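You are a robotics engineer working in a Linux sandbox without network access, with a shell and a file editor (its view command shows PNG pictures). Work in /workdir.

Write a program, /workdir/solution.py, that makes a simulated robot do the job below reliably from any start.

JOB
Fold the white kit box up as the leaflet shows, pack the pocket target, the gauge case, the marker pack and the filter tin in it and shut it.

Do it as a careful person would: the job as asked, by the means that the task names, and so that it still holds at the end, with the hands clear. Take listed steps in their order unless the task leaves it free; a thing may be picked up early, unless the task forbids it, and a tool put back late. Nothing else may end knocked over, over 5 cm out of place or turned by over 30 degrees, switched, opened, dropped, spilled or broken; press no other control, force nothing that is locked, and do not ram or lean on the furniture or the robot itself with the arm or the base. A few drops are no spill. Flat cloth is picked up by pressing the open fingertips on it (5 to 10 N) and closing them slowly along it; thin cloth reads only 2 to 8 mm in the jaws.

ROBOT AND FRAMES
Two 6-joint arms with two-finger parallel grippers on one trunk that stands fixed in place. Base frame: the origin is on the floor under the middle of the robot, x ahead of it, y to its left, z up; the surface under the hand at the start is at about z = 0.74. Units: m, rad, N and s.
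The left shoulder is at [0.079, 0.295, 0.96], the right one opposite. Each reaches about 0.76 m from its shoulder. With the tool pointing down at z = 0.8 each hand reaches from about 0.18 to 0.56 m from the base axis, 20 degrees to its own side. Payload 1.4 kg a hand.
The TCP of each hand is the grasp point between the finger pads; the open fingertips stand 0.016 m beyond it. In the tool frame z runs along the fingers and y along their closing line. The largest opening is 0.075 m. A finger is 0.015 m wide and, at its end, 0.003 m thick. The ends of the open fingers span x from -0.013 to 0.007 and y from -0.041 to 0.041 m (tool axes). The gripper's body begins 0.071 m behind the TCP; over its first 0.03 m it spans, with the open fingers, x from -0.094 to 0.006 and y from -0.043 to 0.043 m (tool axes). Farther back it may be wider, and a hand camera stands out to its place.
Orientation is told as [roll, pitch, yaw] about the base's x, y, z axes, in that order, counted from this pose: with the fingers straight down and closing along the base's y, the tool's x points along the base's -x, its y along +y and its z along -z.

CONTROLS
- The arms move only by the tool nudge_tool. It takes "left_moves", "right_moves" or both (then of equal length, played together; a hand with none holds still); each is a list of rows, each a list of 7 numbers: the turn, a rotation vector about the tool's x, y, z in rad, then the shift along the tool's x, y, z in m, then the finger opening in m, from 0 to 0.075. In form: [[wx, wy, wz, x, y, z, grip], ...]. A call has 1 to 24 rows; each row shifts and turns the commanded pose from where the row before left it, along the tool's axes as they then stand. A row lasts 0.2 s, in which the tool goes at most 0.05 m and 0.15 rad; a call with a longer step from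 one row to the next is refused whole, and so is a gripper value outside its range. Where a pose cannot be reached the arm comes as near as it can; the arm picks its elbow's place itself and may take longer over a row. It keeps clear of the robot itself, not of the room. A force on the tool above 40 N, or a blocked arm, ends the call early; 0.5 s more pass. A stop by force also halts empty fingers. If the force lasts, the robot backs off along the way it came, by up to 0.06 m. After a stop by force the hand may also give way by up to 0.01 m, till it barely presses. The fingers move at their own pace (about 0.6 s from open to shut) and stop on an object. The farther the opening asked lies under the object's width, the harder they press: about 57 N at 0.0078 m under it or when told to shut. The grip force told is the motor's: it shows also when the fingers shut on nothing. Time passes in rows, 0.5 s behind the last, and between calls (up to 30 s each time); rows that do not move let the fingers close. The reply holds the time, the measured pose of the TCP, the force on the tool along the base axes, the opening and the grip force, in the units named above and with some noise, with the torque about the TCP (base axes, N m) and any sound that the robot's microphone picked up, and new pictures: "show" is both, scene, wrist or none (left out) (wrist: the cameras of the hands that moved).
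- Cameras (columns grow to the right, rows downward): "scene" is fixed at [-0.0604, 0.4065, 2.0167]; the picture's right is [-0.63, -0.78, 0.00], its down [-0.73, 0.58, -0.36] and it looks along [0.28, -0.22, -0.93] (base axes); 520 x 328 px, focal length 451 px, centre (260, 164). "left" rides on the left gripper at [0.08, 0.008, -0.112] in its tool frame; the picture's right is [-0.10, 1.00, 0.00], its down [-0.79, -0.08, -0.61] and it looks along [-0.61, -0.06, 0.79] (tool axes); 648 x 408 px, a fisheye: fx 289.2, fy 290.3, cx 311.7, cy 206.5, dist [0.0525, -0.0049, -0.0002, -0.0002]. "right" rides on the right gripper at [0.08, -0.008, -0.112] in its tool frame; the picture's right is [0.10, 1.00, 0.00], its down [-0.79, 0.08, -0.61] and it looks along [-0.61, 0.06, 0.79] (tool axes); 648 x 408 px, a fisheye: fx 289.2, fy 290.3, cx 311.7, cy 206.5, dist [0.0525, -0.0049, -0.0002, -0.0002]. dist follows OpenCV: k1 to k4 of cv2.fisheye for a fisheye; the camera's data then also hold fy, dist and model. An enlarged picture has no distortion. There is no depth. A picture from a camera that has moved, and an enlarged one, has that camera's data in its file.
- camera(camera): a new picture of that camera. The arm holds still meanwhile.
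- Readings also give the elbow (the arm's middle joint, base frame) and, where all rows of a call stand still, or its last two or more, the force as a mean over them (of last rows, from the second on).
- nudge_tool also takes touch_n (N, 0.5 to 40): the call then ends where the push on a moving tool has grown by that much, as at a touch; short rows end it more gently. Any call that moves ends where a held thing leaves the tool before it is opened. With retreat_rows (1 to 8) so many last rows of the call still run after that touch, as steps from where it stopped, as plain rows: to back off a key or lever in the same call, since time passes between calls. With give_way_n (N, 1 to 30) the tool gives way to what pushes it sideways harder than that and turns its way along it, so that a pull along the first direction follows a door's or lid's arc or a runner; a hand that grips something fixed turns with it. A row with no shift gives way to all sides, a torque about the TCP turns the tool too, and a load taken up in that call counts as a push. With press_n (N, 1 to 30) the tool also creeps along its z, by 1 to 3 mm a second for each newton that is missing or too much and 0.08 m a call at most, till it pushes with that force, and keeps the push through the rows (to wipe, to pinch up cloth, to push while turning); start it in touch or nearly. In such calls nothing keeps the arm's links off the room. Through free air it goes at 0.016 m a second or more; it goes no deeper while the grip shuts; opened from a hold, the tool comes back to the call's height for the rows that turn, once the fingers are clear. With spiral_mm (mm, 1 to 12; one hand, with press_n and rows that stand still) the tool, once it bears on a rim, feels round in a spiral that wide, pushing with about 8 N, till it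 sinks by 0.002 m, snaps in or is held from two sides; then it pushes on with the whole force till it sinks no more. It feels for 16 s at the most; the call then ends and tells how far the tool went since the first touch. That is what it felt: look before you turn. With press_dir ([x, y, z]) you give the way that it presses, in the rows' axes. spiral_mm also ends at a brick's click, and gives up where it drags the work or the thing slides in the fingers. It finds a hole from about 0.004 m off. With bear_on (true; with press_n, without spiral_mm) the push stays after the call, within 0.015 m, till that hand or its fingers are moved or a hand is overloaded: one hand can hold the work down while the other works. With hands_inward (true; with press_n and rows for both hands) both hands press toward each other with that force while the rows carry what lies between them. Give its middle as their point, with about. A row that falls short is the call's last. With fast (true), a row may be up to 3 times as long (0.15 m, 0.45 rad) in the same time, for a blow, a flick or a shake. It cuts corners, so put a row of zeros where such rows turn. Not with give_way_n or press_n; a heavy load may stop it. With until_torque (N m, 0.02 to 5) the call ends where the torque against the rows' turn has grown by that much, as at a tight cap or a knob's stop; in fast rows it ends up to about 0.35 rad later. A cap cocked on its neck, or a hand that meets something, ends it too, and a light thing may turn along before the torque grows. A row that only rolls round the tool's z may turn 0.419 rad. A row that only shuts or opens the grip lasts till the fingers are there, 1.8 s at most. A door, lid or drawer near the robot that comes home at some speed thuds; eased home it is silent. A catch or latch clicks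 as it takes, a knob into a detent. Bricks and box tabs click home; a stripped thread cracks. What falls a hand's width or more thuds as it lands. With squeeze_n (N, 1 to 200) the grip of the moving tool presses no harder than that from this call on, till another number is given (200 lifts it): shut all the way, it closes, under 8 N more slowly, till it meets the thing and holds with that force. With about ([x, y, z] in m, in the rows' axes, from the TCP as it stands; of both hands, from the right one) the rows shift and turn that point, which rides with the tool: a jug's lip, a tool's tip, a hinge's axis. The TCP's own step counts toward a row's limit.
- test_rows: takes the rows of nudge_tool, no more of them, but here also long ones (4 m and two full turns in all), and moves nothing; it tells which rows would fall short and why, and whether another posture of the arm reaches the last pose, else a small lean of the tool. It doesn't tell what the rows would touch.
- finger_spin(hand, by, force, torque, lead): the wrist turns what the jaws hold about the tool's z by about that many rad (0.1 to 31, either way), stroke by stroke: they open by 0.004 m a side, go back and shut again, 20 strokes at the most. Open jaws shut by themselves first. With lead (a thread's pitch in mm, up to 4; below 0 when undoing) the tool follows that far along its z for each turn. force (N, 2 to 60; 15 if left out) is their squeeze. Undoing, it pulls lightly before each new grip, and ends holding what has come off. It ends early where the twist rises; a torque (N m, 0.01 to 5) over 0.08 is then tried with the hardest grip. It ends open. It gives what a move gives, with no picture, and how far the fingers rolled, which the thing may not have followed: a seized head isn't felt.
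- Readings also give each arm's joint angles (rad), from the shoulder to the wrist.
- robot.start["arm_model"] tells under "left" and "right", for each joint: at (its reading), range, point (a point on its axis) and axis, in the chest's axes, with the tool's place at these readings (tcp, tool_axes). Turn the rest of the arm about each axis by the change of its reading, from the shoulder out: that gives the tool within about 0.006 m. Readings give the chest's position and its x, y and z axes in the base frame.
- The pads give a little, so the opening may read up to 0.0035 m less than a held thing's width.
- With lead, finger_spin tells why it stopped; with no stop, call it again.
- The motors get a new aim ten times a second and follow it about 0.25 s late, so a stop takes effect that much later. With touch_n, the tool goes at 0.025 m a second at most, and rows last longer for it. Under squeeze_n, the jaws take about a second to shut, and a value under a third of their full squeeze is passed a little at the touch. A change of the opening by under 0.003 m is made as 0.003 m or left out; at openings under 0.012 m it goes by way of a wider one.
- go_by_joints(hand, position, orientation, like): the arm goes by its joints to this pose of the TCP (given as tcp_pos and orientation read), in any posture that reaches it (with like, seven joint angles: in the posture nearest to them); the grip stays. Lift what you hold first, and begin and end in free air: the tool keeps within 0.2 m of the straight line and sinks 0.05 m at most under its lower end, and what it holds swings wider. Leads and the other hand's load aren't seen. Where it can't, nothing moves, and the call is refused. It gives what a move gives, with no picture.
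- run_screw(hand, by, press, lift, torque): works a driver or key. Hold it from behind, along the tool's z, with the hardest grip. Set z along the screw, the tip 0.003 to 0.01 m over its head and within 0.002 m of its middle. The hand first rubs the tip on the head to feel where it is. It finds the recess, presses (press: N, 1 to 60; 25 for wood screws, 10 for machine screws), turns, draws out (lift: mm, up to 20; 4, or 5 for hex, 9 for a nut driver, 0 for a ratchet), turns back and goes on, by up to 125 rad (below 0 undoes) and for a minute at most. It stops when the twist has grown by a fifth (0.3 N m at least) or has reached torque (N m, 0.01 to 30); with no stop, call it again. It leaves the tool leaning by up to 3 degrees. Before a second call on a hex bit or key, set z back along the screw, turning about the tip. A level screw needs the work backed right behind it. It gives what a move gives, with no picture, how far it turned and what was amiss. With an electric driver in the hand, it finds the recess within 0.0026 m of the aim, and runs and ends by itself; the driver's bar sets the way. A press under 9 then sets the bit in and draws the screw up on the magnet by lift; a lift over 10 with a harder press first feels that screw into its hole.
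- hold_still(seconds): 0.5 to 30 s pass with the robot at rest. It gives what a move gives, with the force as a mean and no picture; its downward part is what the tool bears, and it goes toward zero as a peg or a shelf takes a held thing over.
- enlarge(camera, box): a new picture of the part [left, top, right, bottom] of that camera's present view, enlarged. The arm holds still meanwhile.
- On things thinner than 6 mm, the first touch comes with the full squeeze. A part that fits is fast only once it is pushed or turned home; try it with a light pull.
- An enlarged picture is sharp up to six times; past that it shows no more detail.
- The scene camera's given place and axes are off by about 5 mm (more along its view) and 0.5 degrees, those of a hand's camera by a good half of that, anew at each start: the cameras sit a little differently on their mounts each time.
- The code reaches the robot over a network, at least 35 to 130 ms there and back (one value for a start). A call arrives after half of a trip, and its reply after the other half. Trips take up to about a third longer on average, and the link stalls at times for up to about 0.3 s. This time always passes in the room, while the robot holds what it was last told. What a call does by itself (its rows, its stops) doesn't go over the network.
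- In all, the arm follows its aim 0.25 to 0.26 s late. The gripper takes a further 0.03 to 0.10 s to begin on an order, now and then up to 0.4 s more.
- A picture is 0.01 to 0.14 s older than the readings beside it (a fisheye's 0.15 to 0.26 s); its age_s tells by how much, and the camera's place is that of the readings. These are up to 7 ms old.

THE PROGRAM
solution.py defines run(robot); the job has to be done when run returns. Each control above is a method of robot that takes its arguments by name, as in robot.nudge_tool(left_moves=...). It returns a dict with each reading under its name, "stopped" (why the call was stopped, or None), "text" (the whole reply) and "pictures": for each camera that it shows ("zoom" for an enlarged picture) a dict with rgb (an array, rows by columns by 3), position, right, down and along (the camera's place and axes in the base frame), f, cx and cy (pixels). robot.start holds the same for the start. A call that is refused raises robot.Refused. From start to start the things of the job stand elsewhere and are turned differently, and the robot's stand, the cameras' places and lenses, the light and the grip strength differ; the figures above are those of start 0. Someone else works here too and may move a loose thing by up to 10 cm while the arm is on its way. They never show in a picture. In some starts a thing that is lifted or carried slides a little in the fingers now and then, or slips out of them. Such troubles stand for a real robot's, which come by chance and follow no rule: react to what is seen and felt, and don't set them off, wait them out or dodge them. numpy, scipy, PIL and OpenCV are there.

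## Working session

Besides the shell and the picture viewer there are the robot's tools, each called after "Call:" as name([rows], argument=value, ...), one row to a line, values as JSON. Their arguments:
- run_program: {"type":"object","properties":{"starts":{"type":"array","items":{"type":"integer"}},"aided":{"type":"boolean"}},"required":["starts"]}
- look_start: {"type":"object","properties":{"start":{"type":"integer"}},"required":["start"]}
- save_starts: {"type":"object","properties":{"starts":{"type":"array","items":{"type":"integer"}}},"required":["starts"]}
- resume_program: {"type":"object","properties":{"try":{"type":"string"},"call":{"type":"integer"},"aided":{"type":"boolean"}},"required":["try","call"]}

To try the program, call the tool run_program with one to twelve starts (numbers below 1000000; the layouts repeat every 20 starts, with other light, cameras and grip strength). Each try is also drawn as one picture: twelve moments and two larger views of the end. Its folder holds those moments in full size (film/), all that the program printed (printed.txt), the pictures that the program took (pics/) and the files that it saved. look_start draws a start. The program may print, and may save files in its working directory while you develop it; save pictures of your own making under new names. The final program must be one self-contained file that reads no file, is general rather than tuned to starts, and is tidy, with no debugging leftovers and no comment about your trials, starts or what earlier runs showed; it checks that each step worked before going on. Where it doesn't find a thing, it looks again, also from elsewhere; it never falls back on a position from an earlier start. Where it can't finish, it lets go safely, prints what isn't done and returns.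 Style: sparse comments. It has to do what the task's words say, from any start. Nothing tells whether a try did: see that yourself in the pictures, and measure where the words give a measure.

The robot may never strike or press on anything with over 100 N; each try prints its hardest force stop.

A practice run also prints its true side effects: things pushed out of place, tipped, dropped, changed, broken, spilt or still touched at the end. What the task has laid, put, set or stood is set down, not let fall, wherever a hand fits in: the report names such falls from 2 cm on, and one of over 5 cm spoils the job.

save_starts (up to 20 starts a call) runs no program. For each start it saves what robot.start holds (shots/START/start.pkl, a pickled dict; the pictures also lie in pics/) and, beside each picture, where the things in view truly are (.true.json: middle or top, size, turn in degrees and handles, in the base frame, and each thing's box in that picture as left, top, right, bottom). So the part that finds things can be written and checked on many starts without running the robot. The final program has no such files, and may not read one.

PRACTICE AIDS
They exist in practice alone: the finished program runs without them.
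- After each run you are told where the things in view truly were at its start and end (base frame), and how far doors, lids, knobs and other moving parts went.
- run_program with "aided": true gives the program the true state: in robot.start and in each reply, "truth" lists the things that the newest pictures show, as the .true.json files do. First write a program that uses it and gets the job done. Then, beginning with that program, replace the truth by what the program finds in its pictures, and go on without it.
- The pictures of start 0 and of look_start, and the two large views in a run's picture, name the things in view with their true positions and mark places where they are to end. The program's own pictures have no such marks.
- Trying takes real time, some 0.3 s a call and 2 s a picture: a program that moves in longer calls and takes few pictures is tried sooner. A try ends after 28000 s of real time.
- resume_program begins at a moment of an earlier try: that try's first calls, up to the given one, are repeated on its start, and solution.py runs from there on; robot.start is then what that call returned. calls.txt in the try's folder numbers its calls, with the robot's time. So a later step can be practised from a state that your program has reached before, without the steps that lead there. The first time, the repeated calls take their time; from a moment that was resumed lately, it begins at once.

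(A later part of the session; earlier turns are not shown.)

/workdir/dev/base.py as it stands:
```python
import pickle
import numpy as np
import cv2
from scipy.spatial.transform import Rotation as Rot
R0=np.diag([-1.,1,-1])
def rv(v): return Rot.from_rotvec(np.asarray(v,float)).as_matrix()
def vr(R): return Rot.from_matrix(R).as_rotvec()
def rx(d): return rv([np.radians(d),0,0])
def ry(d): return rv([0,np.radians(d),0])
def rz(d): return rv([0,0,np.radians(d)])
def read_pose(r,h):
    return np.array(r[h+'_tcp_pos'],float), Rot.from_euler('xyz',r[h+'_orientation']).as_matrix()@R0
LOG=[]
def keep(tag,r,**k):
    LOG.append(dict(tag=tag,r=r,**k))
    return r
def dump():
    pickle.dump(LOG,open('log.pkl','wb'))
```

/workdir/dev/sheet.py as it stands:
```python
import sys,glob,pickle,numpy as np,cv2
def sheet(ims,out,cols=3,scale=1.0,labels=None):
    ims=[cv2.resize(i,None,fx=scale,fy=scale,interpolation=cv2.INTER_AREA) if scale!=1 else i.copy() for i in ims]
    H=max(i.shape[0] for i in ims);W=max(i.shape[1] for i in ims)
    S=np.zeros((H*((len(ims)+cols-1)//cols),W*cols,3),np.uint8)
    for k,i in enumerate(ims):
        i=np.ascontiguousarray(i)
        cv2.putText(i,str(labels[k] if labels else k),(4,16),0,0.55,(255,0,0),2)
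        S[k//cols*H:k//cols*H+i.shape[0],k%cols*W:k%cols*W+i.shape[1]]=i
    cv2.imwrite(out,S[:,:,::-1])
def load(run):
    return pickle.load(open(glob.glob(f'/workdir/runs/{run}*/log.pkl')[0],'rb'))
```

View /workdir/pics/a.png

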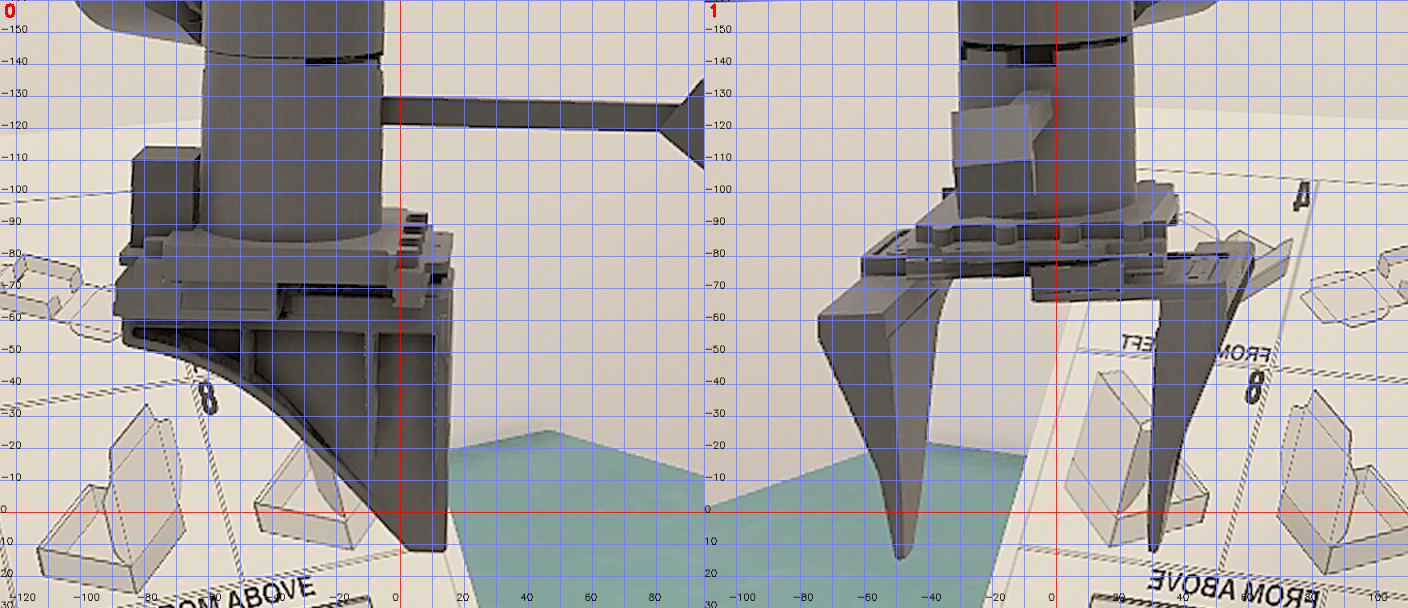

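```bash
cd /workdir/dev && cat > kin.py <<'E'
def skew(a): return np.array([[0,-a[2],a[1]],[a[2],0,-a[0]],[-a[1],a[0],0]])
J6=[0,1,3,4,5,6]
class Chain:
    def __init__(s,start,h):
        m=start['arm_model'][h]
        C=np.array(start['chest axes'],float).T; o=np.array(start['chest position'],float)
        s.q0=np.array(m['at'])[J6]; s.lo,s.hi=np.array(m['range'])[J6].T
        s.pt=np.array(m['point'])[J6]@C.T+o
        a=np.array(m['axis'])[J6]@C.T; s.ax=a/np.linalg.norm(a,axis=1)[:,None]
        s.p=C@np.array(m['tcp'])+o
        s.R=Rot.from_matrix(C@np.array(m['tool_axes']).T).as_matrix()
        s.K=[skew(a) for a in s.ax]; s.K2=[k@k for k in s.K]
    def fk(s,q):
        R=np.eye(3);t=np.zeros(3);P=[];A=[]
        for i in range(6):
            P.append(R@s.pt[i]+t);A.append(R@s.ax[i])
            d=q[i]-s.q0[i]; Q=np.eye(3)+np.sin(d)*s.K[i]+(1-np.cos(d))*s.K2[i]
            t=t+R@(s.pt[i]-Q@s.pt[i]);R=R@Q
        return R@s.p+t,R@s.R,np.array(P),np.array(A)
    def jac(s,q):
        p,R,P,A=s.fk(q)
        return p,R,np.vstack([np.cross(A,p-P).T,A.T])
    def ik(s,p,R,q,n=40):
        q=np.array(q,float)
        for _ in range(n):
            pc,Rc,J=s.jac(q)
            e=np.r_[p-pc,0.2*vr(R@Rc.T)]; J[3:]*=0.2
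            if e@e<1e-9:break
            d=J.T@np.linalg.solve(J@J.T+1e-4*np.eye(6),e)
            q=np.clip(q+d*min(1,0.4/np.abs(d).max()),s.lo,s.hi)
        return q,float(np.linalg.norm(e))
E
cat > e2.py <<'E'
def run(robot):
    r=keep('start',robot.start)
    cmd={h:read_pose(r,h) for h in ('left','right')}
    ch={h:Chain(r,h) for h in cmd}
    def go(h,p,R,grip,show=None):
        p=np.array(p,float)
        p0,Ra=cmd[h]
        w=vr(Ra.T@R); n=int(max(np.linalg.norm(p-p0)/0.03,np.linalg.norm(w)/0.14))+1
        rows=[];Rc=Ra
        for i in range(n):
            rows.append(list(w/n)+list(Rc.T@(p-p0)/n)+[grip]); Rc=Rc@rv(w/n)
        rows+=[[0]*6+[grip]]*2
        while rows:
            k={h+'_moves':rows[:24]}
            if show and len(rows)<=24:k['show']=show
            r=robot.nudge_tool(**k); rows=rows[24:]
        cmd[h]=(p,R)
        return keep('go',r,h=h,cmd=cmd[h])
    go('right',[0.3,-0.42,0.98],R0,0.075)
    go('left',[0.25,0.55,1.0],R0,0.075,'scene')
    b=[t for t in robot.start['truth'] if t['name']=='white kit box'][0]
    B=np.array(b['centre']);RB=rz(b['yaw'])
    c=robot.start['pictures']['scene']
    for X in (-0.07,0.07):
      for Y in (-0.13,0,0.14,0.27):
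        d=B+RB@[X,Y,0]-c['position']; u=c['cx']+c['f']*(d@c['right'])/(d@c['along']); v=c['cy']+c['f']*(d@c['down'])/(d@c['along'])
        keep('zoom',robot.enlarge(camera='scene',box=[int(u-76),max(0,int(v-48)),int(u+76),max(0,int(v-48))+96]))
    rng=np.random.default_rng(0)
    for h in ('left','right'):
        n=0
        while n<22:
            p=B+RB@[rng.uniform(-0.06,0.14),rng.uniform(-0.14,0.1) if h=='left' else rng.uniform(0.0,0.3),rng.uniform(0.06,0.16)]
            sh=ch[h].pt[0]; az=np.degrees(np.arctan2(p[1]-sh[1],p[0]-sh[0]))
            R=rz(az)@ry(rng.uniform(-35,10))@rx(rng.uniform(-25,25))@rz(rng.uniform(-95,95))@R0
            q,e=ch[h].ik(p,R,ch[h].q0)
            if e>1e-3: continue
            go(h,p,R,0.075 if n%2 else 0.0,'wrist'); n+=1
        if h=='left': go('left',[0.25,0.55,1.0],R0,0.075)
    dump()
E
cat base.py kin.py e2.py > ../solution.py
```

```text
(no output)
```

Call:
run_program(starts=[15], aided=true)

```text
start 15: the program ran to its end; ended at 129 s after 56 calls; force stops 1, the hardest at 40 N; side effects: none; picture: runs/006_start15/film.png
truly, at the start (base frame, m): white kit box middle [0.436, 0.157, 0.741], turned 168.0 degrees; pocket target middle [0.393, -0.234, 0.752], turned -90.0 degrees; white kit box inside top [0.436, 0.156, 0.743], turned 168.0 degrees; gauge case middle [0.393, -0.31, 0.754], turned -90.0 degrees; marker pack middle [0.497, -0.234, 0.753], turned -90.0 degrees; filter tin middle [0.497, -0.31, 0.753], turned -90.0 degrees; white kit box right lid wing middle [0.288, -0.036, 0.741], turned to 0.0 degrees (shut 90.0, open 0.0); white kit box right back ear middle [0.301, 0.073, 0.741], turned to 0.0 degrees (shut 90.0, open 0.0); white kit box lid middle [0.392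, -0.054, 0.741], turned to 0.0 degrees (shut 90.0, open 0.0); white kit box back wall middle [0.413, 0.049, 0.741], turned to -0.0 degrees (shut 90.0, open 0.0); white kit box right side middle [0.323, 0.181, 0.741], turned to 0.0 degrees (shut 90.0, open 0.0); white kit box lid flap middle [0.371, -0.153, 0.741], turned to 0.0 degrees (shut 90.0, open 0.0); white kit box left lid wing middle [0.495, -0.079, 0.741], turned to 0.0 degrees (shut 90.0, open 0.0); white kit box left back ear middle [0.527, 0.026, 0.741], turned to 0.0 degrees (shut 90.0, open 0.0); white kit box right front ear middle [0.346, 0.291, 0.741], turned to -0.0 degrees (shut 90.0, open 0.0); white kit box left side middle [0.549, 0.134, 0.741], turned to 0.0 degrees (shut 90.0, open 0.0)
truly, at the end (base frame, m): white kit box middle [0.436, 0.157, 0.741], turned 168.0 degrees; pocket target middle [0.393, -0.234, 0.752], turned -90.0 degrees; white kit box inside top [0.436, 0.156, 0.743], turned 168.0 degrees; gauge case middle [0.393, -0.31, 0.754], turned -90.0 degrees; marker pack middle [0.497, -0.234, 0.753], turned -90.0 degrees; filter tin middle [0.497, -0.31, 0.753], turned -90.0 degrees; white kit box lid middle [0.392, -0.054, 0.741], turned to 0.0 degrees (shut 90.0, open 0.0); white kit box back wall middle [0.413, 0.049, 0.741], turned to -0.0 degrees (shut 90.0, open 0.0); white kit box inner wall middle [0.47, 0.319, 0.741], turned to 0.0 degrees (shut 90.0, open 0.0); white kit box right front ear middle [0.346, 0.291, 0.741], turned to -0.0 degrees (shut 90.0, open 0.0); white kit box right lid wing middle [0.288, -0.036, 0.741], turned to 0.0 degrees (shut 90.0, open 0.0); white kit box wall top middle [0.464, 0.293, 0.741], turned to -0.0 degrees (shut 90.0, open 0.0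); white kit box right back ear middle [0.301, 0.073, 0.741], turned to 0.0 degrees (shut 90.0, open 0.0); white kit box front wall middle [0.459, 0.266, 0.741], turned to -0.0 degrees (shut 90.0, open 0.0); white kit box left lid wing middle [0.495, -0.079, 0.741], turned to 0.0 degrees (shut 90.0, open 0.0); white kit box left back ear middle [0.527, 0.026, 0.741], turned to 0.0 degrees (shut 90.0, open 0.0)
truly, parts that move: white kit box right lid wing turns from 90 (shut) to 0 (open) degrees: 0 at the start, 0 to 0 on the way, 0 at the end; white kit box right back ear turns from 90 (shut) to 0 (open) degrees: 0 at the start, 0 to 0 on the way, 0 at the end; white kit box lid turns from 90 (shut) to 0 (open) degrees: 0 at the start, 0 to 0 on the way, 0 at the end; white kit box back wall turns from 90 (shut) to 0 (open) degrees: -0 at the start, -0 to -0 on the way, -0 at the end; white kit box right side turns from 90 (shut) to 0 (open) degrees: 0 at the start, 0 to 0 on the way, 0 at the end; white kit box lid flap turns from 90 (shut) to 0 (open) degrees: 0 at the start, 0 to 0 on the way, 0 at the end; white kit box left lid wing turns from 90 (shut) to 0 (open) degrees: 0 at the start, 0 to 0 on the way, 0 at the end; white kit box left back ear turns from 90 (shut) to 0 (open) degrees: 0 at the start, 0 to 0 on the way, 0 at the end
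```

```bash
cd /workdir/dev && python3 -c "
from sheet import *
L=load('006')
ims=[list(e['r']['pictures'].values())[0]['rgb'] for e in L if e['tag']=='go' and e['r']['pictures']]
sheet(ims[1::4],'../pics/a.png',4,0.6)
"
```

```text
(no output)
```

View /workdir/pics/a.png

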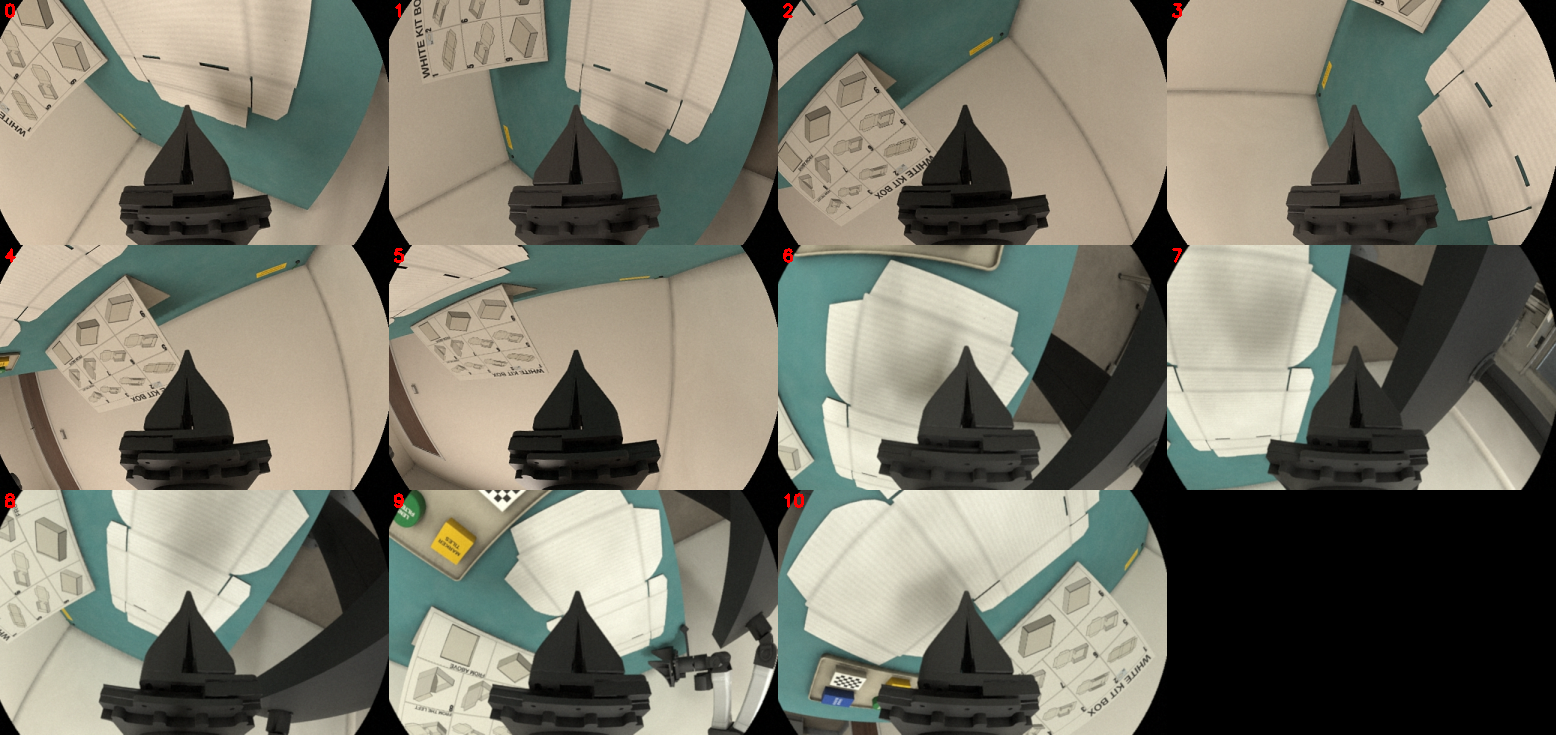

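```bash
cd /workdir/dev && cat > t2.py <<'E'
from sheet import *
from base import *
L=load('006')
for i,e in enumerate(L):
    if e['tag']=='go':
        p,R=read_pose(e['r'],e['h'])
        if e['r']['stopped'] or np.linalg.norm(p-e['cmd'][0])>0.012: print(i,e['h'],e['r']['stopped'],np.round(p,3),np.round(e['cmd'][0],3),e['r'][e['h']+'_orientation'],e['r'][e['h']+'_contact_force'])
print(L[2]['r']['truth'][0], [t for t in L[2]['r']['truth'] if 'inner' in t['name']])
B=np.array([0.436,0.157,0.743]);RB=rz(168.2)
s=3000
X,Y=np.meshgrid(np.arange(1000)/s-1/6,np.arange(1700)/s-0.21)
acc=np.zeros((1700,1000,3));W=np.zeros((1700,1000))
for e in L:
    if e['tag']!='zoom':continue
    c=e['r']['pictures']['zoom']
    P=np.stack([X,Y,X*0],-1)@RB.T+B-c['position']; d=P@c['along']
    u=c['cx']+c['f']*(P@c['right'])/d; v=c['cy']+c['f']*(P@c['down'])/d
    im=cv2.remap(c['rgb'],u.astype('f4')-.5,v.astype('f4')-.5,cv2.INTER_CUBIC)
    w=np.clip(np.minimum(np.minimum(u,520-u),np.minimum(v,328-v))-2,0,None)**2
    acc+=im*w[...,None];W+=w
im=(acc/np.maximum(W,1e-9)[...,None]).astype('uint8')
np.save('map.npy',im)
sheet([np.ascontiguousarray(im.transpose(1,0,2))],'../pics/a.png',1,0.9)
print(c['position'])
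E
python3 t2.py
```

```text
12 left None [0.38  0.227 0.812] [0.369 0.135 0.855] [-0.649, -0.175, 1.869] [-0.6, 1.7, -1.4]
13 left None [0.38  0.228 0.812] [0.354 0.309 0.874] [-0.648, -0.175, 1.871] [-0.7, 1.3, -1.0]
14 left None [0.524 0.288 0.86 ] [0.444 0.195 0.804] [-0.988, -0.101, 1.951] [-0.3, -0.4, 0.9]
15 left None [0.423 0.247 0.896] [0.384 0.217 0.901] [-0.665, 0.237, 1.477] [-1.5, 0.4, -1.1]
16 left None [0.482 0.221 0.848] [0.37  0.219 0.815] [-0.651, -0.644, 0.736] [-2.1, 1.2, 0.3]
17 left None [0.504 0.233 0.986] [0.384 0.093 0.894] [-0.379, -0.995, 0.584] [1.6, 0.5, -1.4]
18 left None [0.47  0.246 0.862] [0.391 0.227 0.84 ] [-1.117, 0.25, 1.335] [0.6, -1.5, 1.6]
19 left None [0.532 0.313 0.988] [0.466 0.089 0.88 ] [0.679, -0.629, -0.477] [-2.2, 0.4, -1.3]
20 left None [0.457 0.309 0.84 ] [0.451 0.26  0.846] [-0.005, -1.143, -0.241] [0.4, -0.7, 1.9]
21 left None [0.482 0.287 0.82 ] [0.435 0.252 0.81 ] [-1.073, 0.318, 1.665] [-0.4, 0.9, 1.9]
22 left None [0.52  0.284 0.882] [0.438 0.069 0.838] [-1.089, 0.403, 1.869] [0.1, 1.2, -2.2]
23 left None [0.519 0.284 0.882] [0.39  0.076 0.851] [-1.071, 0.4, 1.875] [0.1, 0.0, -2.1]
24 left None [0.412 0.293 0.782] [0.315 0.213 0.877] [-1.005, 0.079, 1.667] [1.5, 0.0, 1.9]
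25 left None [0.497 0.327 0.882] [0.406 0.126 0.872] [-1.079, 0.077, 1.086] [-0.5, -0.5, -0.7]
26 left None [0.526 0.206 0.829] [0.294 0.093 0.802] [-0.766, 0.002, 1.925] [-1.8, 1.2, 1.2]
27 left None [0.53  0.331 0.946] [0.446 0.059 0.89 ] [0.319, -0.852, -0.608] [0.3, -0.1, -1.8]
28 left None [0.516 0.238 0.853] [0.321 0.098 0.828] [-1.108, 0.281, 1.588] [0.0, -0.5, 1.5]
29 left None [0.545 0.38  0.919] [0.479 0.111 0.862] [1.279, -0.487, -1.042] [-0.1, 0.1, 0.0]
30 left None [0.432 0.316 0.831] [0.35  0.193 0.894] [1.108, -0.629, -0.797] [0.0, 0.7, 0.2]
31 left None [0.457 0.391 0.86 ] [0.435 0.195 0.898] [0.059, -1.202, -0.216] [-1.2, -0.4, 0.9]
32 left stopped in row 9 (left hand): the force on the tool passed its limit at 40 N (the readings are from after the stop); the commanded pose is now the measured one [0.45  0.354 0.763] [0.339 0.265 0.813] [-0.965, -0.757, 1.278] [0.0, -0.3, -1.0]
33 left None [0.399 0.4   0.762] [0.25 0.55 1.  ] [-0.991, -0.698, 1.203] [9.6, -0.3, 11.7]
53 right None [0.383 0.024 0.848] [ 0.296 -0.074  0.815] [0.44, 0.086, -1.304] [1.8, -0.1, -0.8]
54 right None [0.376 0.014 0.847] [0.286 0.043 0.887] [0.417, 0.115, -1.316] [1.4, 2.3, 0.8]
55 right None [0.376 0.012 0.846] [0.377 0.141 0.84 ] [0.414, 0.114, -1.321] [2.0, 2.9, -1.1]
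{'name': 'white kit box', 'centre': [0.436, 0.157, 0.741], 'size': [0.183, 0.173, 0.003], 'yaw': 168.0, 'tilt': 0, 'foot_top_z': [0.74, 0.743]} [{'name': 'white kit box inner wall', 'centre': [0.47, 0.319, 0.741], 'handles': [[0.473, 0.334, 0.741]], 'moves': 'turns', 'axis': [0.98, -0.2, 0.0], 'pivot': [0.465, 0.296, 0.741], 'now': 0.0, 'shut_open': [90.0, 0.0]}]
[ 0.2007 -0.3634  1.7633]
```

View /workdir/pics/a.png

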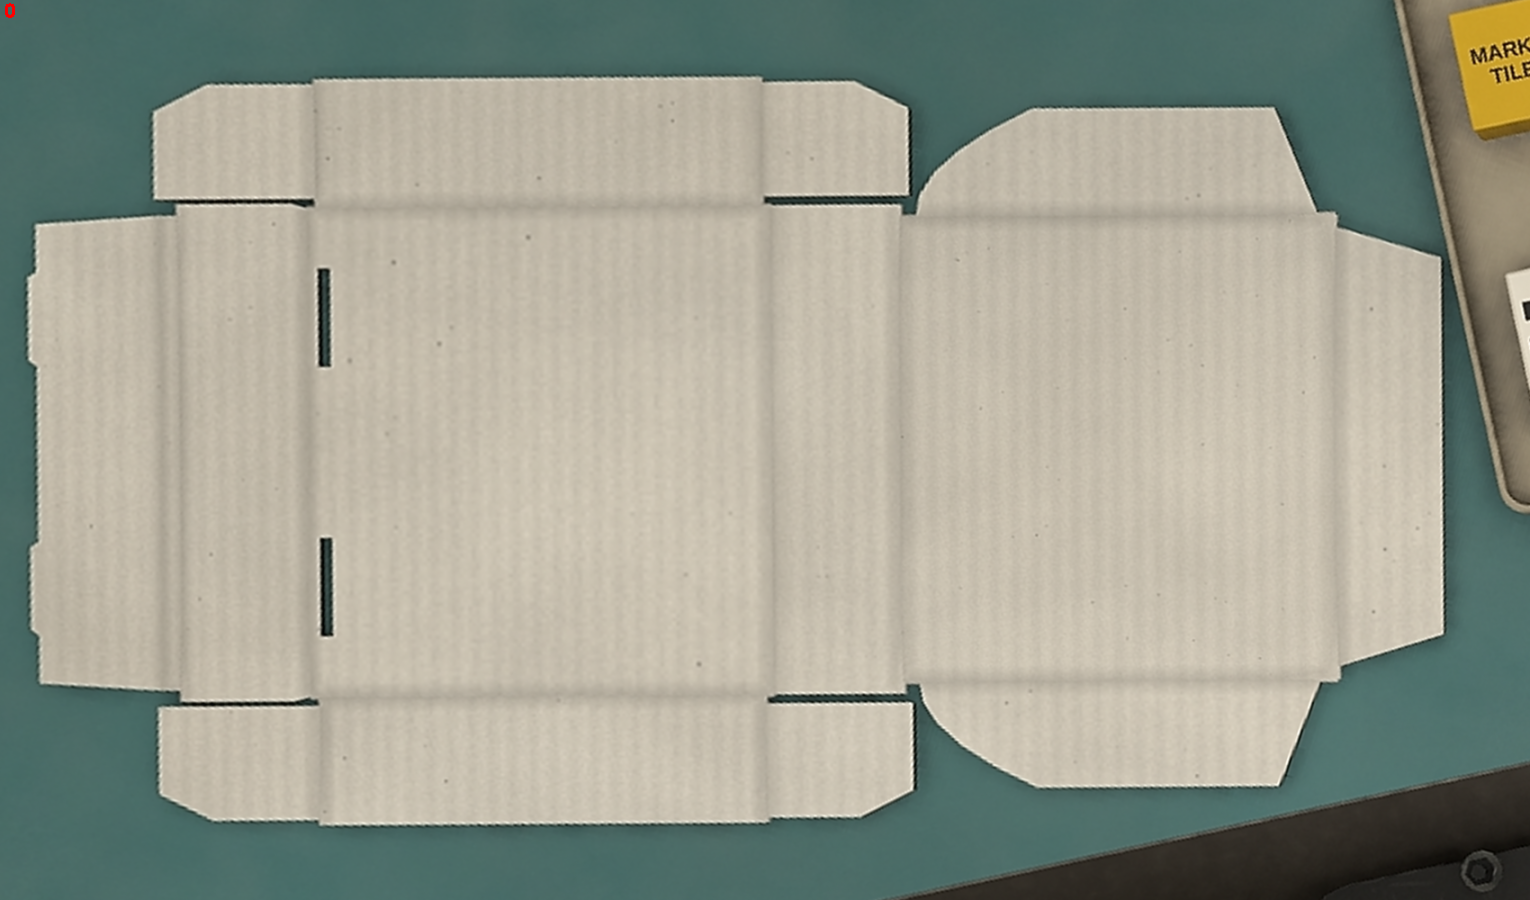

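```bash
cd /workdir/dev && python3 -c "
from sheet import *
from base import *
L=load('006')
for i in (2,11,12,13,14,33,52,53,54):
    e=L[i]
    t=[l for l in e['r']['text'].split('\n') if not l.startswith(('left_','right_','chest','time'))]
    print(i,t,e['r'][e['h']+'_joint angles'],np.round(e['cmd'][0],3),e['r'][e['h']+'_tcp_pos'],[k for k in e['r'] if not k.startswith(('left_','right_','chest','time'))])
"; sed -n 10,14p ../runs/006*/calls.txt | cut -c1-300
```

```text
2 ["left joints allow a turn about the tool's z of: [1.222, -2.967]"] [-0.82, 0.253, 0.0, 1.463, 1.417, 1.581, -0.82] [0.25 0.55 1.  ] [0.2461, 0.5496, 0.9996] ['stopped', 'text', "left joints allow a turn about the tool's z of", 'truth', 'pictures']
11 ["left joints allow a turn about the tool's z of: [3.665, -0.524]"] [0.18, 0.131, 0.0, 2.637, -0.232, 1.838, 1.375] [0.386 0.245 0.805] [0.3877, 0.243, 0.8088] ['stopped', 'text', "left joints allow a turn about the tool's z of", 'truth', 'pictures']
12 ['left hand out of reach, approached as far as the arm can: row 4 (row 4: joint 6 at its end (1 is at the shoulder); short by 0.004 m and 0.052 rad)', "left joints allow a turn about the tool's z of: [4.363, 0.0]"] [0.363, 0.127, 0.0, 2.634, -0.082, 2.072, 2.053] [0.369 0.135 0.855] [0.3801, 0.2271, 0.8122] ['stopped', 'text', 'left hand out of reach, approached as far as the arm can', "left joints allow a turn about the tool's z of", 'truth', 'pictures']
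13 ['left hand out of reach, approached as far as the arm can: row 1 (row 1: joint 6 at its end (1 is at the shoulder); short by 0.009 m and 0.14 rad)', "left joints allow a turn about the tool's z of: [4.363, 0.0]"] [0.36, 0.127, 0.0, 2.632, -0.08, 2.07, 2.053] [0.354 0.309 0.874] [0.3805, 0.2279, 0.8123] ['stopped', 'text', 'left hand out of reach, approached as far as the arm can', "left joints allow a turn about the tool's z of", 'truth', 'pictures']
14 ["left joints allow a turn about the tool's z of: [3.84, -0.175]"] [0.096, 0.382, 0.0, 2.377, -0.536, 2.018, 1.77] [0.444 0.195 0.804] [0.5243, 0.2883, 0.8596] ['stopped', 'text', "left joints allow a turn about the tool's z of", 'truth', 'pictures']
33 ["left hand out of reach, approached as far as the arm can: row 4 (row 4: the arm would meet the robot's body; short by 0.028 m and 0.035 rad)", "left joints allow a turn about the tool's z of: [0.873, 0.0]", 'stops so far: 1, the hardest at 40 N'] [-0.564, 0.796, 0.0, 2.733, -1.466, 1.091, 0.541] [0.25 0.55 1.  ] [0.3989, 0.3997, 0.7621] ['stopped', 'text', 'left hand out of reach, approached as far as the arm can', "left joints allow a turn about the tool's z of", 'stops so far', 'truth', 'pictures']
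52 ["right joints allow a turn about the tool's z of: [0.349, -3.665]", 'stops so far: 1, the hardest at 40 N'] [0.709, 0.445, 0.0, 1.901, 0.278, 1.606, 1.583] [0.398 0.037 0.855] [0.3922, 0.0352, 0.8597] ['stopped', 'text', "right joints allow a turn about the tool's z of", 'stops so far', 'truth', 'pictures']
53 ["right joints allow a turn about the tool's z of: [0.0, -4.189]", 'stops so far: 1, the hardest at 40 N'] [0.75, 0.421, 0.0, 1.977, 0.314, 1.702, 2.046] [ 0.296 -0.074  0.815] [0.3831, 0.0245, 0.848] ['stopped', 'text', "right joints allow a turn about the tool's z of", 'stops so far', 'truth', 'pictures']
54 ['right hand out of reach, approached as far as the arm can: row 1 (row 1: joint 6 at its end (1 is at the shoulder); short by 0.017 m and 0.087 rad)', "right joints allow a turn about the tool's z of: [0.0, -4.189]", 'stops so far: 1, the hardest at 40 N'] [0.73, 0.387, 0.0, 2.03, 0.3, 1.663, 2.051] [0.286 0.043 0.887] [0.3763, 0.0145, 0.847] ['stopped', 'text', 'right hand out of reach, approached as far as the arm can', "right joints allow a turn about the tool's z of", 'stops so far', 'truth', 'pictures']
10 7.1 s enlarge
11 10.7 s nudge_tool
12 12.1 s nudge_tool
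13 13.4 s nudge_tool
14 15.6 s nudge_tool
```

```bash
cd /workdir/dev && python3 -c "
from sheet import *
L=load('006')
ims=[list(L[i]['r']['pictures'].values())[0]['rgb'] for i in (11,36)]
sheet(ims,'../pics/a.png',2,1.2)
print({k:v for k,v in L[11]['r']['pictures']['left'].items() if k!='rgb'})
"
```

```text
{'position': array([0.3013, 0.1534, 0.8668]), 'right': array([-0.7665,  0.4235, -0.4829]), 'down': array([-0.1557,  0.6068,  0.7794]), 'along': array([ 0.623 ,  0.6726, -0.3993]), 'f': 289.2, 'cx': 311.7, 'cy': 206.5, 'fy': 290.3, 'dist': array([ 0.0525, -0.0049, -0.0002, -0.0002]), 'model': 'fisheye', 'age_s': 0.163}
```

View /workdir/pics/a.png

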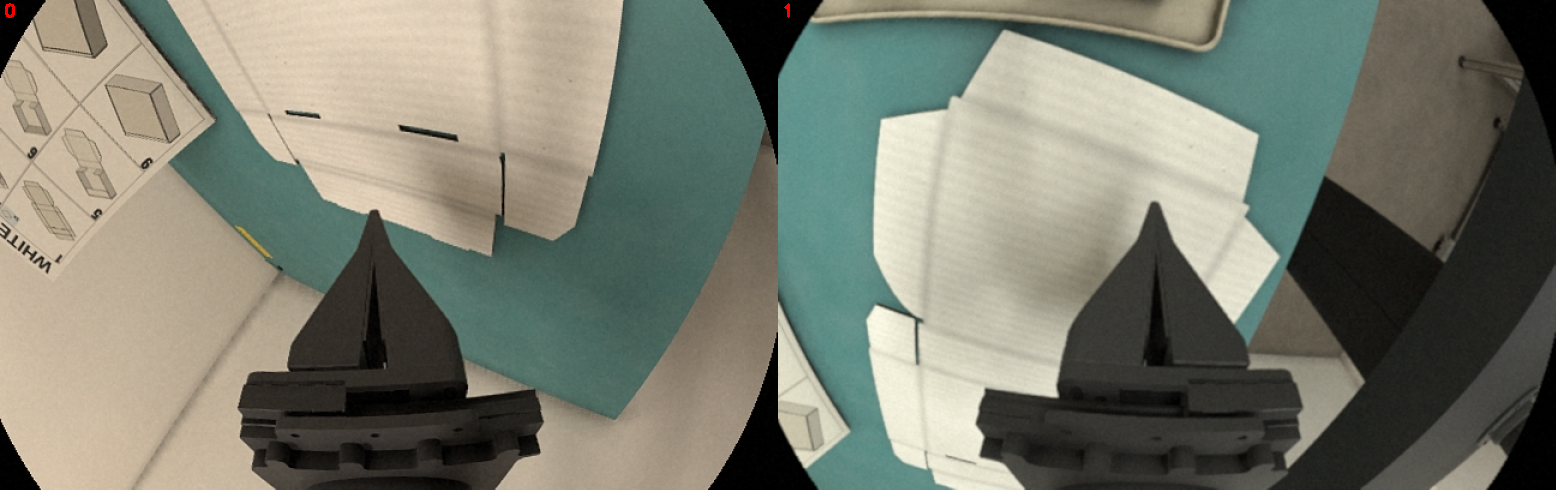

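```bash
cd /workdir/dev && cat > model.py <<'E'
MM=0.001
HALF=1.5*MM
def _both(pts): return list(pts)+[(-x,y) for x,y in pts[::-1]]
def _panels():
    # name: parent, point on the crease, its axis, outline of the flat panel (mm)
    P={'base':(None,None,None,_both([(91.5,-86.5),(91.5,86.5)]))}
    P['front']=('base',(0,-86.5),(-1,0),_both([(92,-134.7),(92,-94),(90.5,-86.5)]))
    P['top']=('front',(0,-134.7),(-1,0),_both([(88.3,-141.5),(88.3,-134.7)]))
    P['inner']=('top',(0,-141.5),(-1,0),_both([(32,-186.6),(34.5,-189.6),(65,-189.6),(67.5,-186.6),(85.2,-186.6),(88.3,-141.5)]))
    P['back']=('base',(0,86.5),(1,0),_both([(90.5,86.5),(90.5,134.7)]))
    P['lid']=('back',(0,134.7),(1,0),_both([(87,134.7),(87,297.7)]))
    P['flap']=('lid',(0,297.7),(1,0),_both([(81,297.7),(70,335.8)]))
    for n,s in (('R',1),('L',-1)):
        m=lambda pts:[(s*x,y) for x,y in pts][::s]
        P['side'+n]=('base',(s*91.5,0),(0,-s),m([(91.5,-83.2),(138.2,-83.2),(138.2,83.2),(91.5,83.2)]))
        P['fear'+n]=('side'+n,(0,-83.2),(-1,0),m([(93.5,-142.6),(126.5,-142.6),(136.3,-122.6),(136.3,-83.2),(93.5,-83.2)]))
        P['bear'+n]=('side'+n,(0,83.2),(1,0),m([(93.5,83.2),(136.3,83.2),(136.3,118),(126.5,137.5),(93.5,137.5)]))
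        P['wing'+n]=('lid',(s*87,0),(0,-s),m([(87,140),(95,141.5),(105,150),(116.5,165),(125.7,183.5),(125.7,274),(87,290)]))
    return P
PANELS=_panels()
NAMES=list(PANELS)
POLY={n:np.array(p[3])*MM for n,p in PANELS.items()}
SLOTS=[np.array([(a,-78),(b,-78),(b,-82.4),(a,-82.4)])*MM for a,b in ((31.7,68),(-68,-31.7))]
def frames(ang):
    F={}
    for n,(par,pt,ax,_) in PANELS.items():
        if par is None:
            F[n]=(np.eye(3),np.zeros(3)); continue
        K=skew([ax[0],ax[1],0]); a=np.radians(ang.get(n,0.))
        Q=np.eye(3)+np.sin(a)*K+(1-np.cos(a))*K@K
        o=np.array([pt[0],pt[1],0])*MM; R,t=F[par]
        F[n]=(R@Q,t+R@(o-Q@o))
    return F
def inside(poly,xy):
    a=poly;b=np.roll(poly,-1,0);x=xy[:,:1];y=xy[:,1:2]
    dy=b[:,1]-a[:,1]
    hit=((a[:,1]>y)!=(b[:,1]>y))&(x<a[:,0]+(y-a[:,1])*(b[:,0]-a[:,0])/np.where(dy==0,1,dy))
    return hit.sum(1)%2==1
def _edge_samples(step=4*MM):
    out=[]
    for k,n in enumerate(NAMES):
        for poly in [POLY[n]]+(SLOTS if n=='base' else []):
            for a,b in zip(poly,np.roll(poly,-1,0)):
                L=np.linalg.norm(b-a); t=(b-a)/L; m=max(1,int(L/step))
                if L<3.5*MM: continue
                for f in (np.arange(m)+.5)/m:
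                    p=a+f*(b-a); o=(p+0.3*MM*np.array([t[1],-t[0]]))[None]
                    j=[i for i,q in enumerate(NAMES) if q!=n and inside(POLY[q],o)[0]]
                    out.append((k,*p,*t,j[0] if j else -1))
    return np.array(out)
EDGES=_edge_samples()
def project(c,P):
    x,y,z=P[...,0],P[...,1],P[...,2]
    if c.get('model')!='fisheye':
        z=np.maximum(z,1e-3)
        return np.stack([c['cx']-.5+c['f']*x/z,c['cy']-.5+c['f']*y/z],-1)
    r=np.hypot(x,y)+1e-12; t=np.minimum(np.arctan2(r,z),1.7); k=c['dist']; t2=t*t
    s=t*(1+t2*(k[0]+t2*(k[1]+t2*(k[2]+t2*k[3]))))/r
    return np.stack([c['cx']+c['f']*x*s,c['cy']+c['fy']*y*s],-1)
def rays(c,uv):
    uv=np.asarray(uv,float)
    if c.get('model')!='fisheye':
        d=np.stack([(uv[...,0]+.5-c['cx'])/c['f'],(uv[...,1]+.5-c['cy'])/c['f'],np.ones(uv.shape[:-1])],-1)
        return d/np.linalg.norm(d,axis=-1,keepdims=True)
    x=(uv[...,0]-c['cx'])/c['f'];y=(uv[...,1]-c['cy'])/c['fy'];r=np.hypot(x,y)+1e-12;t=r.copy();k=c['dist']
    for _ in range(8):
        t2=t*t;t=r/(1+t2*(k[0]+t2*(k[1]+t2*(k[2]+t2*k[3]))))
    return np.stack([np.sin(t)*x/r,np.sin(t)*y/r,np.cos(t)],-1)
def cam_pose(c):
    return np.array(c['position'],float),Rot.from_matrix(np.array([c['right'],c['down'],c['along']]).T).as_matrix()
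E
cat > t3.py <<'E'
from sheet import *
exec(open('base.py').read()+open('kin.py').read()+open('model.py').read())
from scipy.ndimage import map_coordinates
def fitflat(c,p,R,E=None,ranges=(40,40,25,15,8,4,3,3)):
    # p,R camera in box frame
    E=EDGES[EDGES[:,5]<0]
    P=np.c_[E[:,1:3],np.full(len(E),HALF)];N=np.c_[E[:,4],-E[:,3],E[:,0]*0];T=np.c_[E[:,3:5],E[:,0]*0]
    rgb=cv2.GaussianBlur(c['rgb'].astype('f4'),(0,0),0.8); red=rgb[...,0]
    H,W=red.shape
    dark=(rgb[...,1]<0.35*np.percentile(red,90)).astype('u1'); dark=cv2.morphologyEx(dark,cv2.MORPH_OPEN,np.ones((7,7))); dark=cv2.dilate(dark,np.ones((5,5))).astype('f4')
    for rg in ranges:
        uv=project(c,(P-p)@R); t=project(c,(P+T*1e-4-p)@R)-uv; n=np.c_[t[:,1],-t[:,0]]; n/=np.linalg.norm(n,axis=1)[:,None]+1e-12
        n*=np.sign(((project(c,(P+N*1e-4-p)@R)-uv)*n).sum(1))[:,None]
        ok=(uv[:,0]>3)&(uv[:,0]<W-4)&(uv[:,1]>3)&(uv[:,1]<H-4)
        s=np.arange(-rg-2,rg+2.01,.5); Q=uv[:,None]+s[None,:,None]*n[:,None]
        I=map_coordinates(red,[Q[...,1],Q[...,0]],order=1,mode='nearest');D=map_coordinates(dark,[Q[...,1],Q[...,0]],order=0,mode='nearest')
        g=(I[:,:-4]-I[:,4:])*(D[:,2:-2]==0); ss=s[2:-2]
        k=np.argmax(g*np.exp(-.5*(ss/rg)**2),1).clip(1,len(ss)-2);i=np.arange(len(k))
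        a,b,d=g[i,k-1],g[i,k],g[i,k+1]; off=ss[k]+.25*np.clip((a-d)/np.minimum(a-2*b+d,-1e-6),-1,1)
        ok&=(b>25)&(a>0)&(d>0)
        tgt=(uv+off[:,None]*n)[ok];nn=n[ok];PP=P[ok]
        if ok.sum()<20: return p,R,0,9,None
        for it in range(3):
            f=lambda x:((project(c,(PP-p-x[:3])@(rv(x[3:])@R))-tgt)*nn).sum(1)
            r=f(np.zeros(6));J=np.stack([(f(np.eye(6)[j]*1e-6)-r)/1e-6 for j in range(6)],1)
            sg=max(rg/6,.5);w=1/(1+(r/sg)**2)/sg**2
            A=J.T@(J*w[:,None]);x=-np.linalg.solve(A+np.diag([1/.003**2]*3+[1/.03**2]*3)*(1 if rg>5 else 0.01),J.T@(w*r))
            p=p+x[:3];R=rv(x[3:])@R
    return p,R,int((abs(r)<1).sum()),np.median(abs(r)),dict(idx=np.where(ok)[0],tgt=tgt,n=nn,r=r,cov=np.linalg.inv(A))
if __name__=='__main__':
  L=load('006')
  B=np.array([0.436,0.157,0.7415]);RB=rz(168.2)
  out=[];ims=[]
  for i,e in enumerate(L):
    if not e['r']['pictures'] or i==0: continue
    h,c=list(e['r']['pictures'].items())[0]
    p0,Rc=cam_pose(c)
    p,R,n,med,inf=fitflat(c,RB.T@(p0-B),RB.T@Rc)
    if inf is None: continue
    pw=B+RB@p;Rw=RB@R;dR=Rw@Rc.T
    if h in('left','right'):
        t,Rt=read_pose(e['r'],h); dt=pw+dR@(t-p0)-t
    else: dt=pw-p0
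    print(i,h,n,round(med,2),np.round(dt*1000,1),np.round(np.degrees(vr(dR)),1),np.round(np.sqrt(np.diag(inf['cov'])[:3])*1000,1).max())
    out.append((i,h,p,R,n,med,inf))
  pickle.dump(out,open('fit006.pkl','wb'))
E
python3 t3.py
```

```text
2 scene 524 0.12 [  1.5 -16.9  -1.2] [ 0.4  0.4 -0.3] 3.1
3 zoom 254 0.07 [-0.  -5.6  2.7] [-0.1  0.3 -0.4] 2.0
4 zoom 291 0.18 [  1.6 -12.    0.4] [ 0.2  0.4 -0.3] 1.5
5 zoom 176 0.2 [  8.7 -29.8  -3.2] [ 1.1  0.7 -0.1] 4.1
6 zoom 121 0.07 [  3.  -29.1  -2.9] [ 1.   0.4 -0.2] 3.2
7 zoom 233 0.07 [-0.  -5.4  3. ] [-0.1  0.3 -0.4] 2.4
8 zoom 259 0.12 [ -3.2 -14.8  -3.1] [ 0.4  0.1 -0.3] 1.6
9 zoom 183 0.14 [ 3.7 -2.7  4.8] [-0.4  0.5 -0.3] 5.4
10 zoom 144 0.09 [  1.3 -29.4  -3.4] [ 1.1  0.3 -0.3] 3.0
11 left 231 0.1 [-4.  -5.1 10.6] [ 0.7 -3.7 -0.5] 0.3
12 left 205 0.1 [-4.  -6.8 10.5] [ 0.3 -3.4 -0.7] 0.4
13 left 230 0.11 [-3.1 -8.2 11.6] [ 0.2 -3.6 -0.8] 0.4
14 left 177 0.15 [-8.8 -8.1 14. ] [ 1.1 -3.3 -0.3] 0.4
15 left 248 0.1 [-6.1 -3.8  8.2] [ 1.8 -3.7 -0.5] 0.6
16 left 155 0.08 [-8.1 -2.9  9.3] [ 1.  -3.7 -0.1] 0.7
18 left 155 0.16 [-10.2  -5.4  12.8] [ 1.7 -3.6  0.3] 0.4
19 left 100 0.06 [-12.1  -3.3   6.9] [ 0.8 -3.8 -0.1] 5.2
20 left 204 0.11 [-8.4 -0.6 10.9] [ 1.5 -3.5 -0.1] 0.6
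21 left 182 0.15 [-9.7 -4.6 16. ] [ 1.6 -3.4  0.3] 0.3
22 left 178 0.16 [-11.3  -4.9  16. ] [ 1.2 -3.3  0.3] 0.7
23 left 203 0.14 [-10.9  -4.6  16. ] [ 1.3 -3.2  0.4] 0.7
24 left 161 0.09 [-7.  -5.2 16.1] [ 1.5 -3.2  0.1] 0.3
25 left 138 0.14 [-9.5 -5.4  6.7] [ 2.5 -3.3 -0. ] 0.6
26 left 200 0.12 [-6.7 -6.4 13.4] [ 0.5 -3.5 -0.4] 0.5
27 left 156 0.08 [-8.1 -0.3  7.9] [ 1.5 -3.4 -0.3] 2.4
28 left 156 0.17 [-10.6  -4.2  15.7] [ 1.2 -3.5  0.4] 0.5
29 left 126 0.1 [-15.1  -3.   13.2] [ 0.7 -2.8  0.2] 3.2
30 left 255 0.12 [-12.1  -1.5  11.5] [ 0.1 -3.2  0.1] 0.2
31 left 175 0.1 [-9.1 -0.8  9.5] [ 2.2 -3.2  0.1] 0.8
32 left 42 0.72 [-9.6 51.9  7.9] [ 3.5 -4.2 13.9] 4.3
34 right 273 0.11 [ 10.2 -17.5  -9.8] [-4.5  3.3  0.7] 0.3
35 right 307 0.15 [ 11.8 -17.3  -8.7] [-4.3  3.4  0.9] 0.3
36 right 280 0.17 [  4.9 -12.4  -4.9] [-3.6  3.9  0.9] 0.3
37 right 316 0.13 [ 17.1 -21.9 -19. ] [-5.8  2.4  0.9] 0.3
38 right 285 0.15 [  7.4 -12.6 -12.5] [-4.4  3.8  1.1] 0.5
39 right 460 0.16 [ 14.5 -20.6  -3.1] [-4.6  3.5  0.5] 0.1
40 right 334 0.17 [  8.4 -11.8  -3.1] [-3.6  3.3  0.9] 0.3
41 right 336 0.17 [ 14.3 -21.4  -9.2] [-4.4  3.4  0.6] 0.2
42 right 323 0.19 [  7.1 -13.7  -6.1] [-3.7  4.6  0.8] 0.3
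43 right 344 0.13 [ 11.3 -19.3 -13.6] [-4.4  3.6  0.7] 0.2
44 right 295 0.14 [ 10.  -15.4 -17.5] [-5.   3.4  0.9] 0.4
45 right 330 0.18 [ 11.2 -14.5  -6. ] [-3.7  3.6  0.9] 0.4
46 right 327 0.11 [ 11.8 -19.7 -13.7] [-5.3  2.9  0.8] 0.3
47 right 348 0.18 [  3.2 -12.9  -7.2] [-3.8  3.5  0.9] 0.2
48 right 319 0.21 [ 1.  -6.4 -8. ] [-2.2  4.5  1. ] 0.3
49 right 392 0.19 [  9.5 -15.8  -2.4] [-3.2  4.3  0.5] 0.2
50 right 379 0.15 [  7.8 -13.6  -8.2] [-3.2  4.2  0.9] 0.2
51 right 404 0.21 [  6.1 -11.9 -10.1] [-3.   4.4  0.9] 0.3
52 right 276 0.14 [  8.8 -18.  -18.8] [-4.1  4.2  0.9] 0.2
53 right 221 0.14 [  8.2 -19.5 -20.3] [-4.3  4.2  0.8] 0.3
54 right 227 0.14 [  6.2 -17.  -19.7] [-4.3  4.2  1.1] 0.3
55 right 217 0.16 [  5.9 -17.  -19.9] [-4.3  4.2  1.1] 0.3
```

```bash
cd /workdir/dev && cat > t4.py <<'E'
from t3 import *
from scipy.optimize import least_squares
from scipy.sparse import lil_matrix
L=load('006');out=[o for o in pickle.load(open('fit006.pkl','rb')) if o[4]>110]
E=EDGES[EDGES[:,5]<0]
# group samples by straight edge (mirror-merged); each has normal offset + slope
keys=[];gid=[];
for e in E:
    n=NAMES[int(e[0])].rstrip('RL');N=np.array([e[4],-e[3]]);p=e[1:3].copy()
    if p[0]<0:p[0]*=-1;N[0]*=-1
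    k=(n,round(N[0],2)+0.,round(N[1],2)+0.,round(1000*N@p,0))
    if k not in keys:keys.append(k)
    gid.append(keys.index(k))
gid=np.array(gid);G=len(keys)
Pm=np.c_[abs(E[:,1]),E[:,2]];mid=np.array([Pm[gid==g].mean(0) for g in range(G)])
al=np.array([(Pm[i]-mid[g])@[-keys[g][2],keys[g][1]] for i,g in enumerate(gid)])
P=np.c_[E[:,1:3],np.full(len(E),HALF)];N=np.c_[E[:,4],-E[:,3],E[:,0]*0]
slant=np.array([abs(k[1]*k[2])>0.01 for k in keys])
def f(x):
    Q=P+N*((x[gid]+x[G+gid]*al*100*slant[gid])*MM)[:,None];r=[]
    for j,(i,h,p,R,n,med,inf) in enumerate(out):
        c=list(L[i]['r']['pictures'].values())[0];y=x[2*G+1+6*j:2*G+7+6*j]*1e-3
        r.append((((project(c,(Q[inf['idx']]-p-y[:3])@(rv(y[3:])@R))-inf['tgt'])*inf['n']).sum(1)+x[2*G])*(abs(inf['r'])<2))
    anch=np.array([3. if (k[0] in('lid','side','front') and abs(k[2])==1) else .1 for k in keys])
    return np.concatenate(r+[x[:G]*anch*3,x[G:2*G]*.3])
s=least_squares(f,np.zeros(2*G+1+6*len(out)),loss='soft_l1',f_scale=.2,max_nfev=12)
for g,k in enumerate(keys):print(k[0],float(k[1]),float(k[2]),np.round(mid[g]*1000,1),round(s.x[g],2),round(s.x[G+g],2),(gid==g).sum())
print('bias',s.x[2*G],np.median(abs(s.fun)))
E
time python3 t4.py
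```

```text
base 1.0 0.0 [91.5  0. ] 0.1 0.0 4
base 0.0 -1.0 [ 49.8 -78. ] -0.45 -0.0 18
base -1.0 0.0 [ 68.  -80.2] 0.06 0.0 2
base 0.0 1.0 [ 49.8 -82.4] 0.92 -0.0 18
base 1.0 0.0 [ 31.7 -80.2] 0.44 0.0 2
front 1.0 0.0 [  92.  -114.3] 0.47 0.0 20
front 0.98 0.2 [ 91.2 -90.2] 0.86 0.0 2
front 0.0 -1.0 [  90.  -134.7] -0.01 0.0 2
top 1.0 0.0 [  88.3 -138.1] 0.28 -0.0 2
inner -0.77 -0.64 [  33.2 -188.1] 0.14 0.0 2
inner 0.0 -1.0 [  49.8 -189.6] 0.5 0.0 14
inner 0.77 -0.64 [  66.2 -188.1] 0.68 0.0 2
inner 0.0 -1.0 [  36.1 -186.6] 0.48 -0.0 24
inner 1.0 -0.07 [  86.8 -164. ] 0.48 -0.07 22
back 1.0 0.0 [ 90.5 110.6] 0.61 -0.0 24
back 0.0 1.0 [ 88.5 134.7] 1.01 -0.0 2
lid 1.0 0.0 [ 87.  241.3] 0.47 0.0 6
lid 0.0 1.0 [ 83.  297.7] -0.42 -0.0 4
flap 0.96 0.28 [ 75.5 316.8] 0.43 -0.09 18
flap 0.0 1.0 [ 35.  335.8] -0.02 -0.0 35
side 1.0 0.0 [138.2  -0. ] 0.76 0.0 82
fear 0.0 -1.0 [ 110.  -142.6] 0.32 -0.0 16
fear 0.9 -0.44 [ 131.4 -132.6] 0.78 0.06 10
fear 1.0 0.0 [ 136.3 -102.9] 0.89 -0.0 18
fear -1.0 0.0 [  93.5 -112.9] -0.62 0.0 28
bear 1.0 0.0 [136.3 100.6] 0.7 0.0 16
bear 0.89 0.45 [131.4 127.8] 0.71 0.01 10
bear 0.0 1.0 [110.  137.5] 0.98 -0.0 16
bear -1.0 0.0 [ 93.5 110.3] -0.17 -0.0 26
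wing 0.18 -0.98 [ 91.  140.8] -0.14 -0.34 4
wing 0.65 -0.76 [100.  145.8] 0.28 0.56 6
wing 0.79 -0.61 [110.8 157.5] 0.46 -0.26 8
wing 0.9 -0.45 [121.1 174.2] 0.38 0.11 10
wing 1.0 0.0 [125.7 228.7] 0.69 -0.0 44
wing 0.38 0.92 [106.4 282. ] 0.13 -0.11 20
bias -0.39295185939325317 0.10371400670131892
real	0m24.010s
user	0m28.444s
sys	0m1.566s
```

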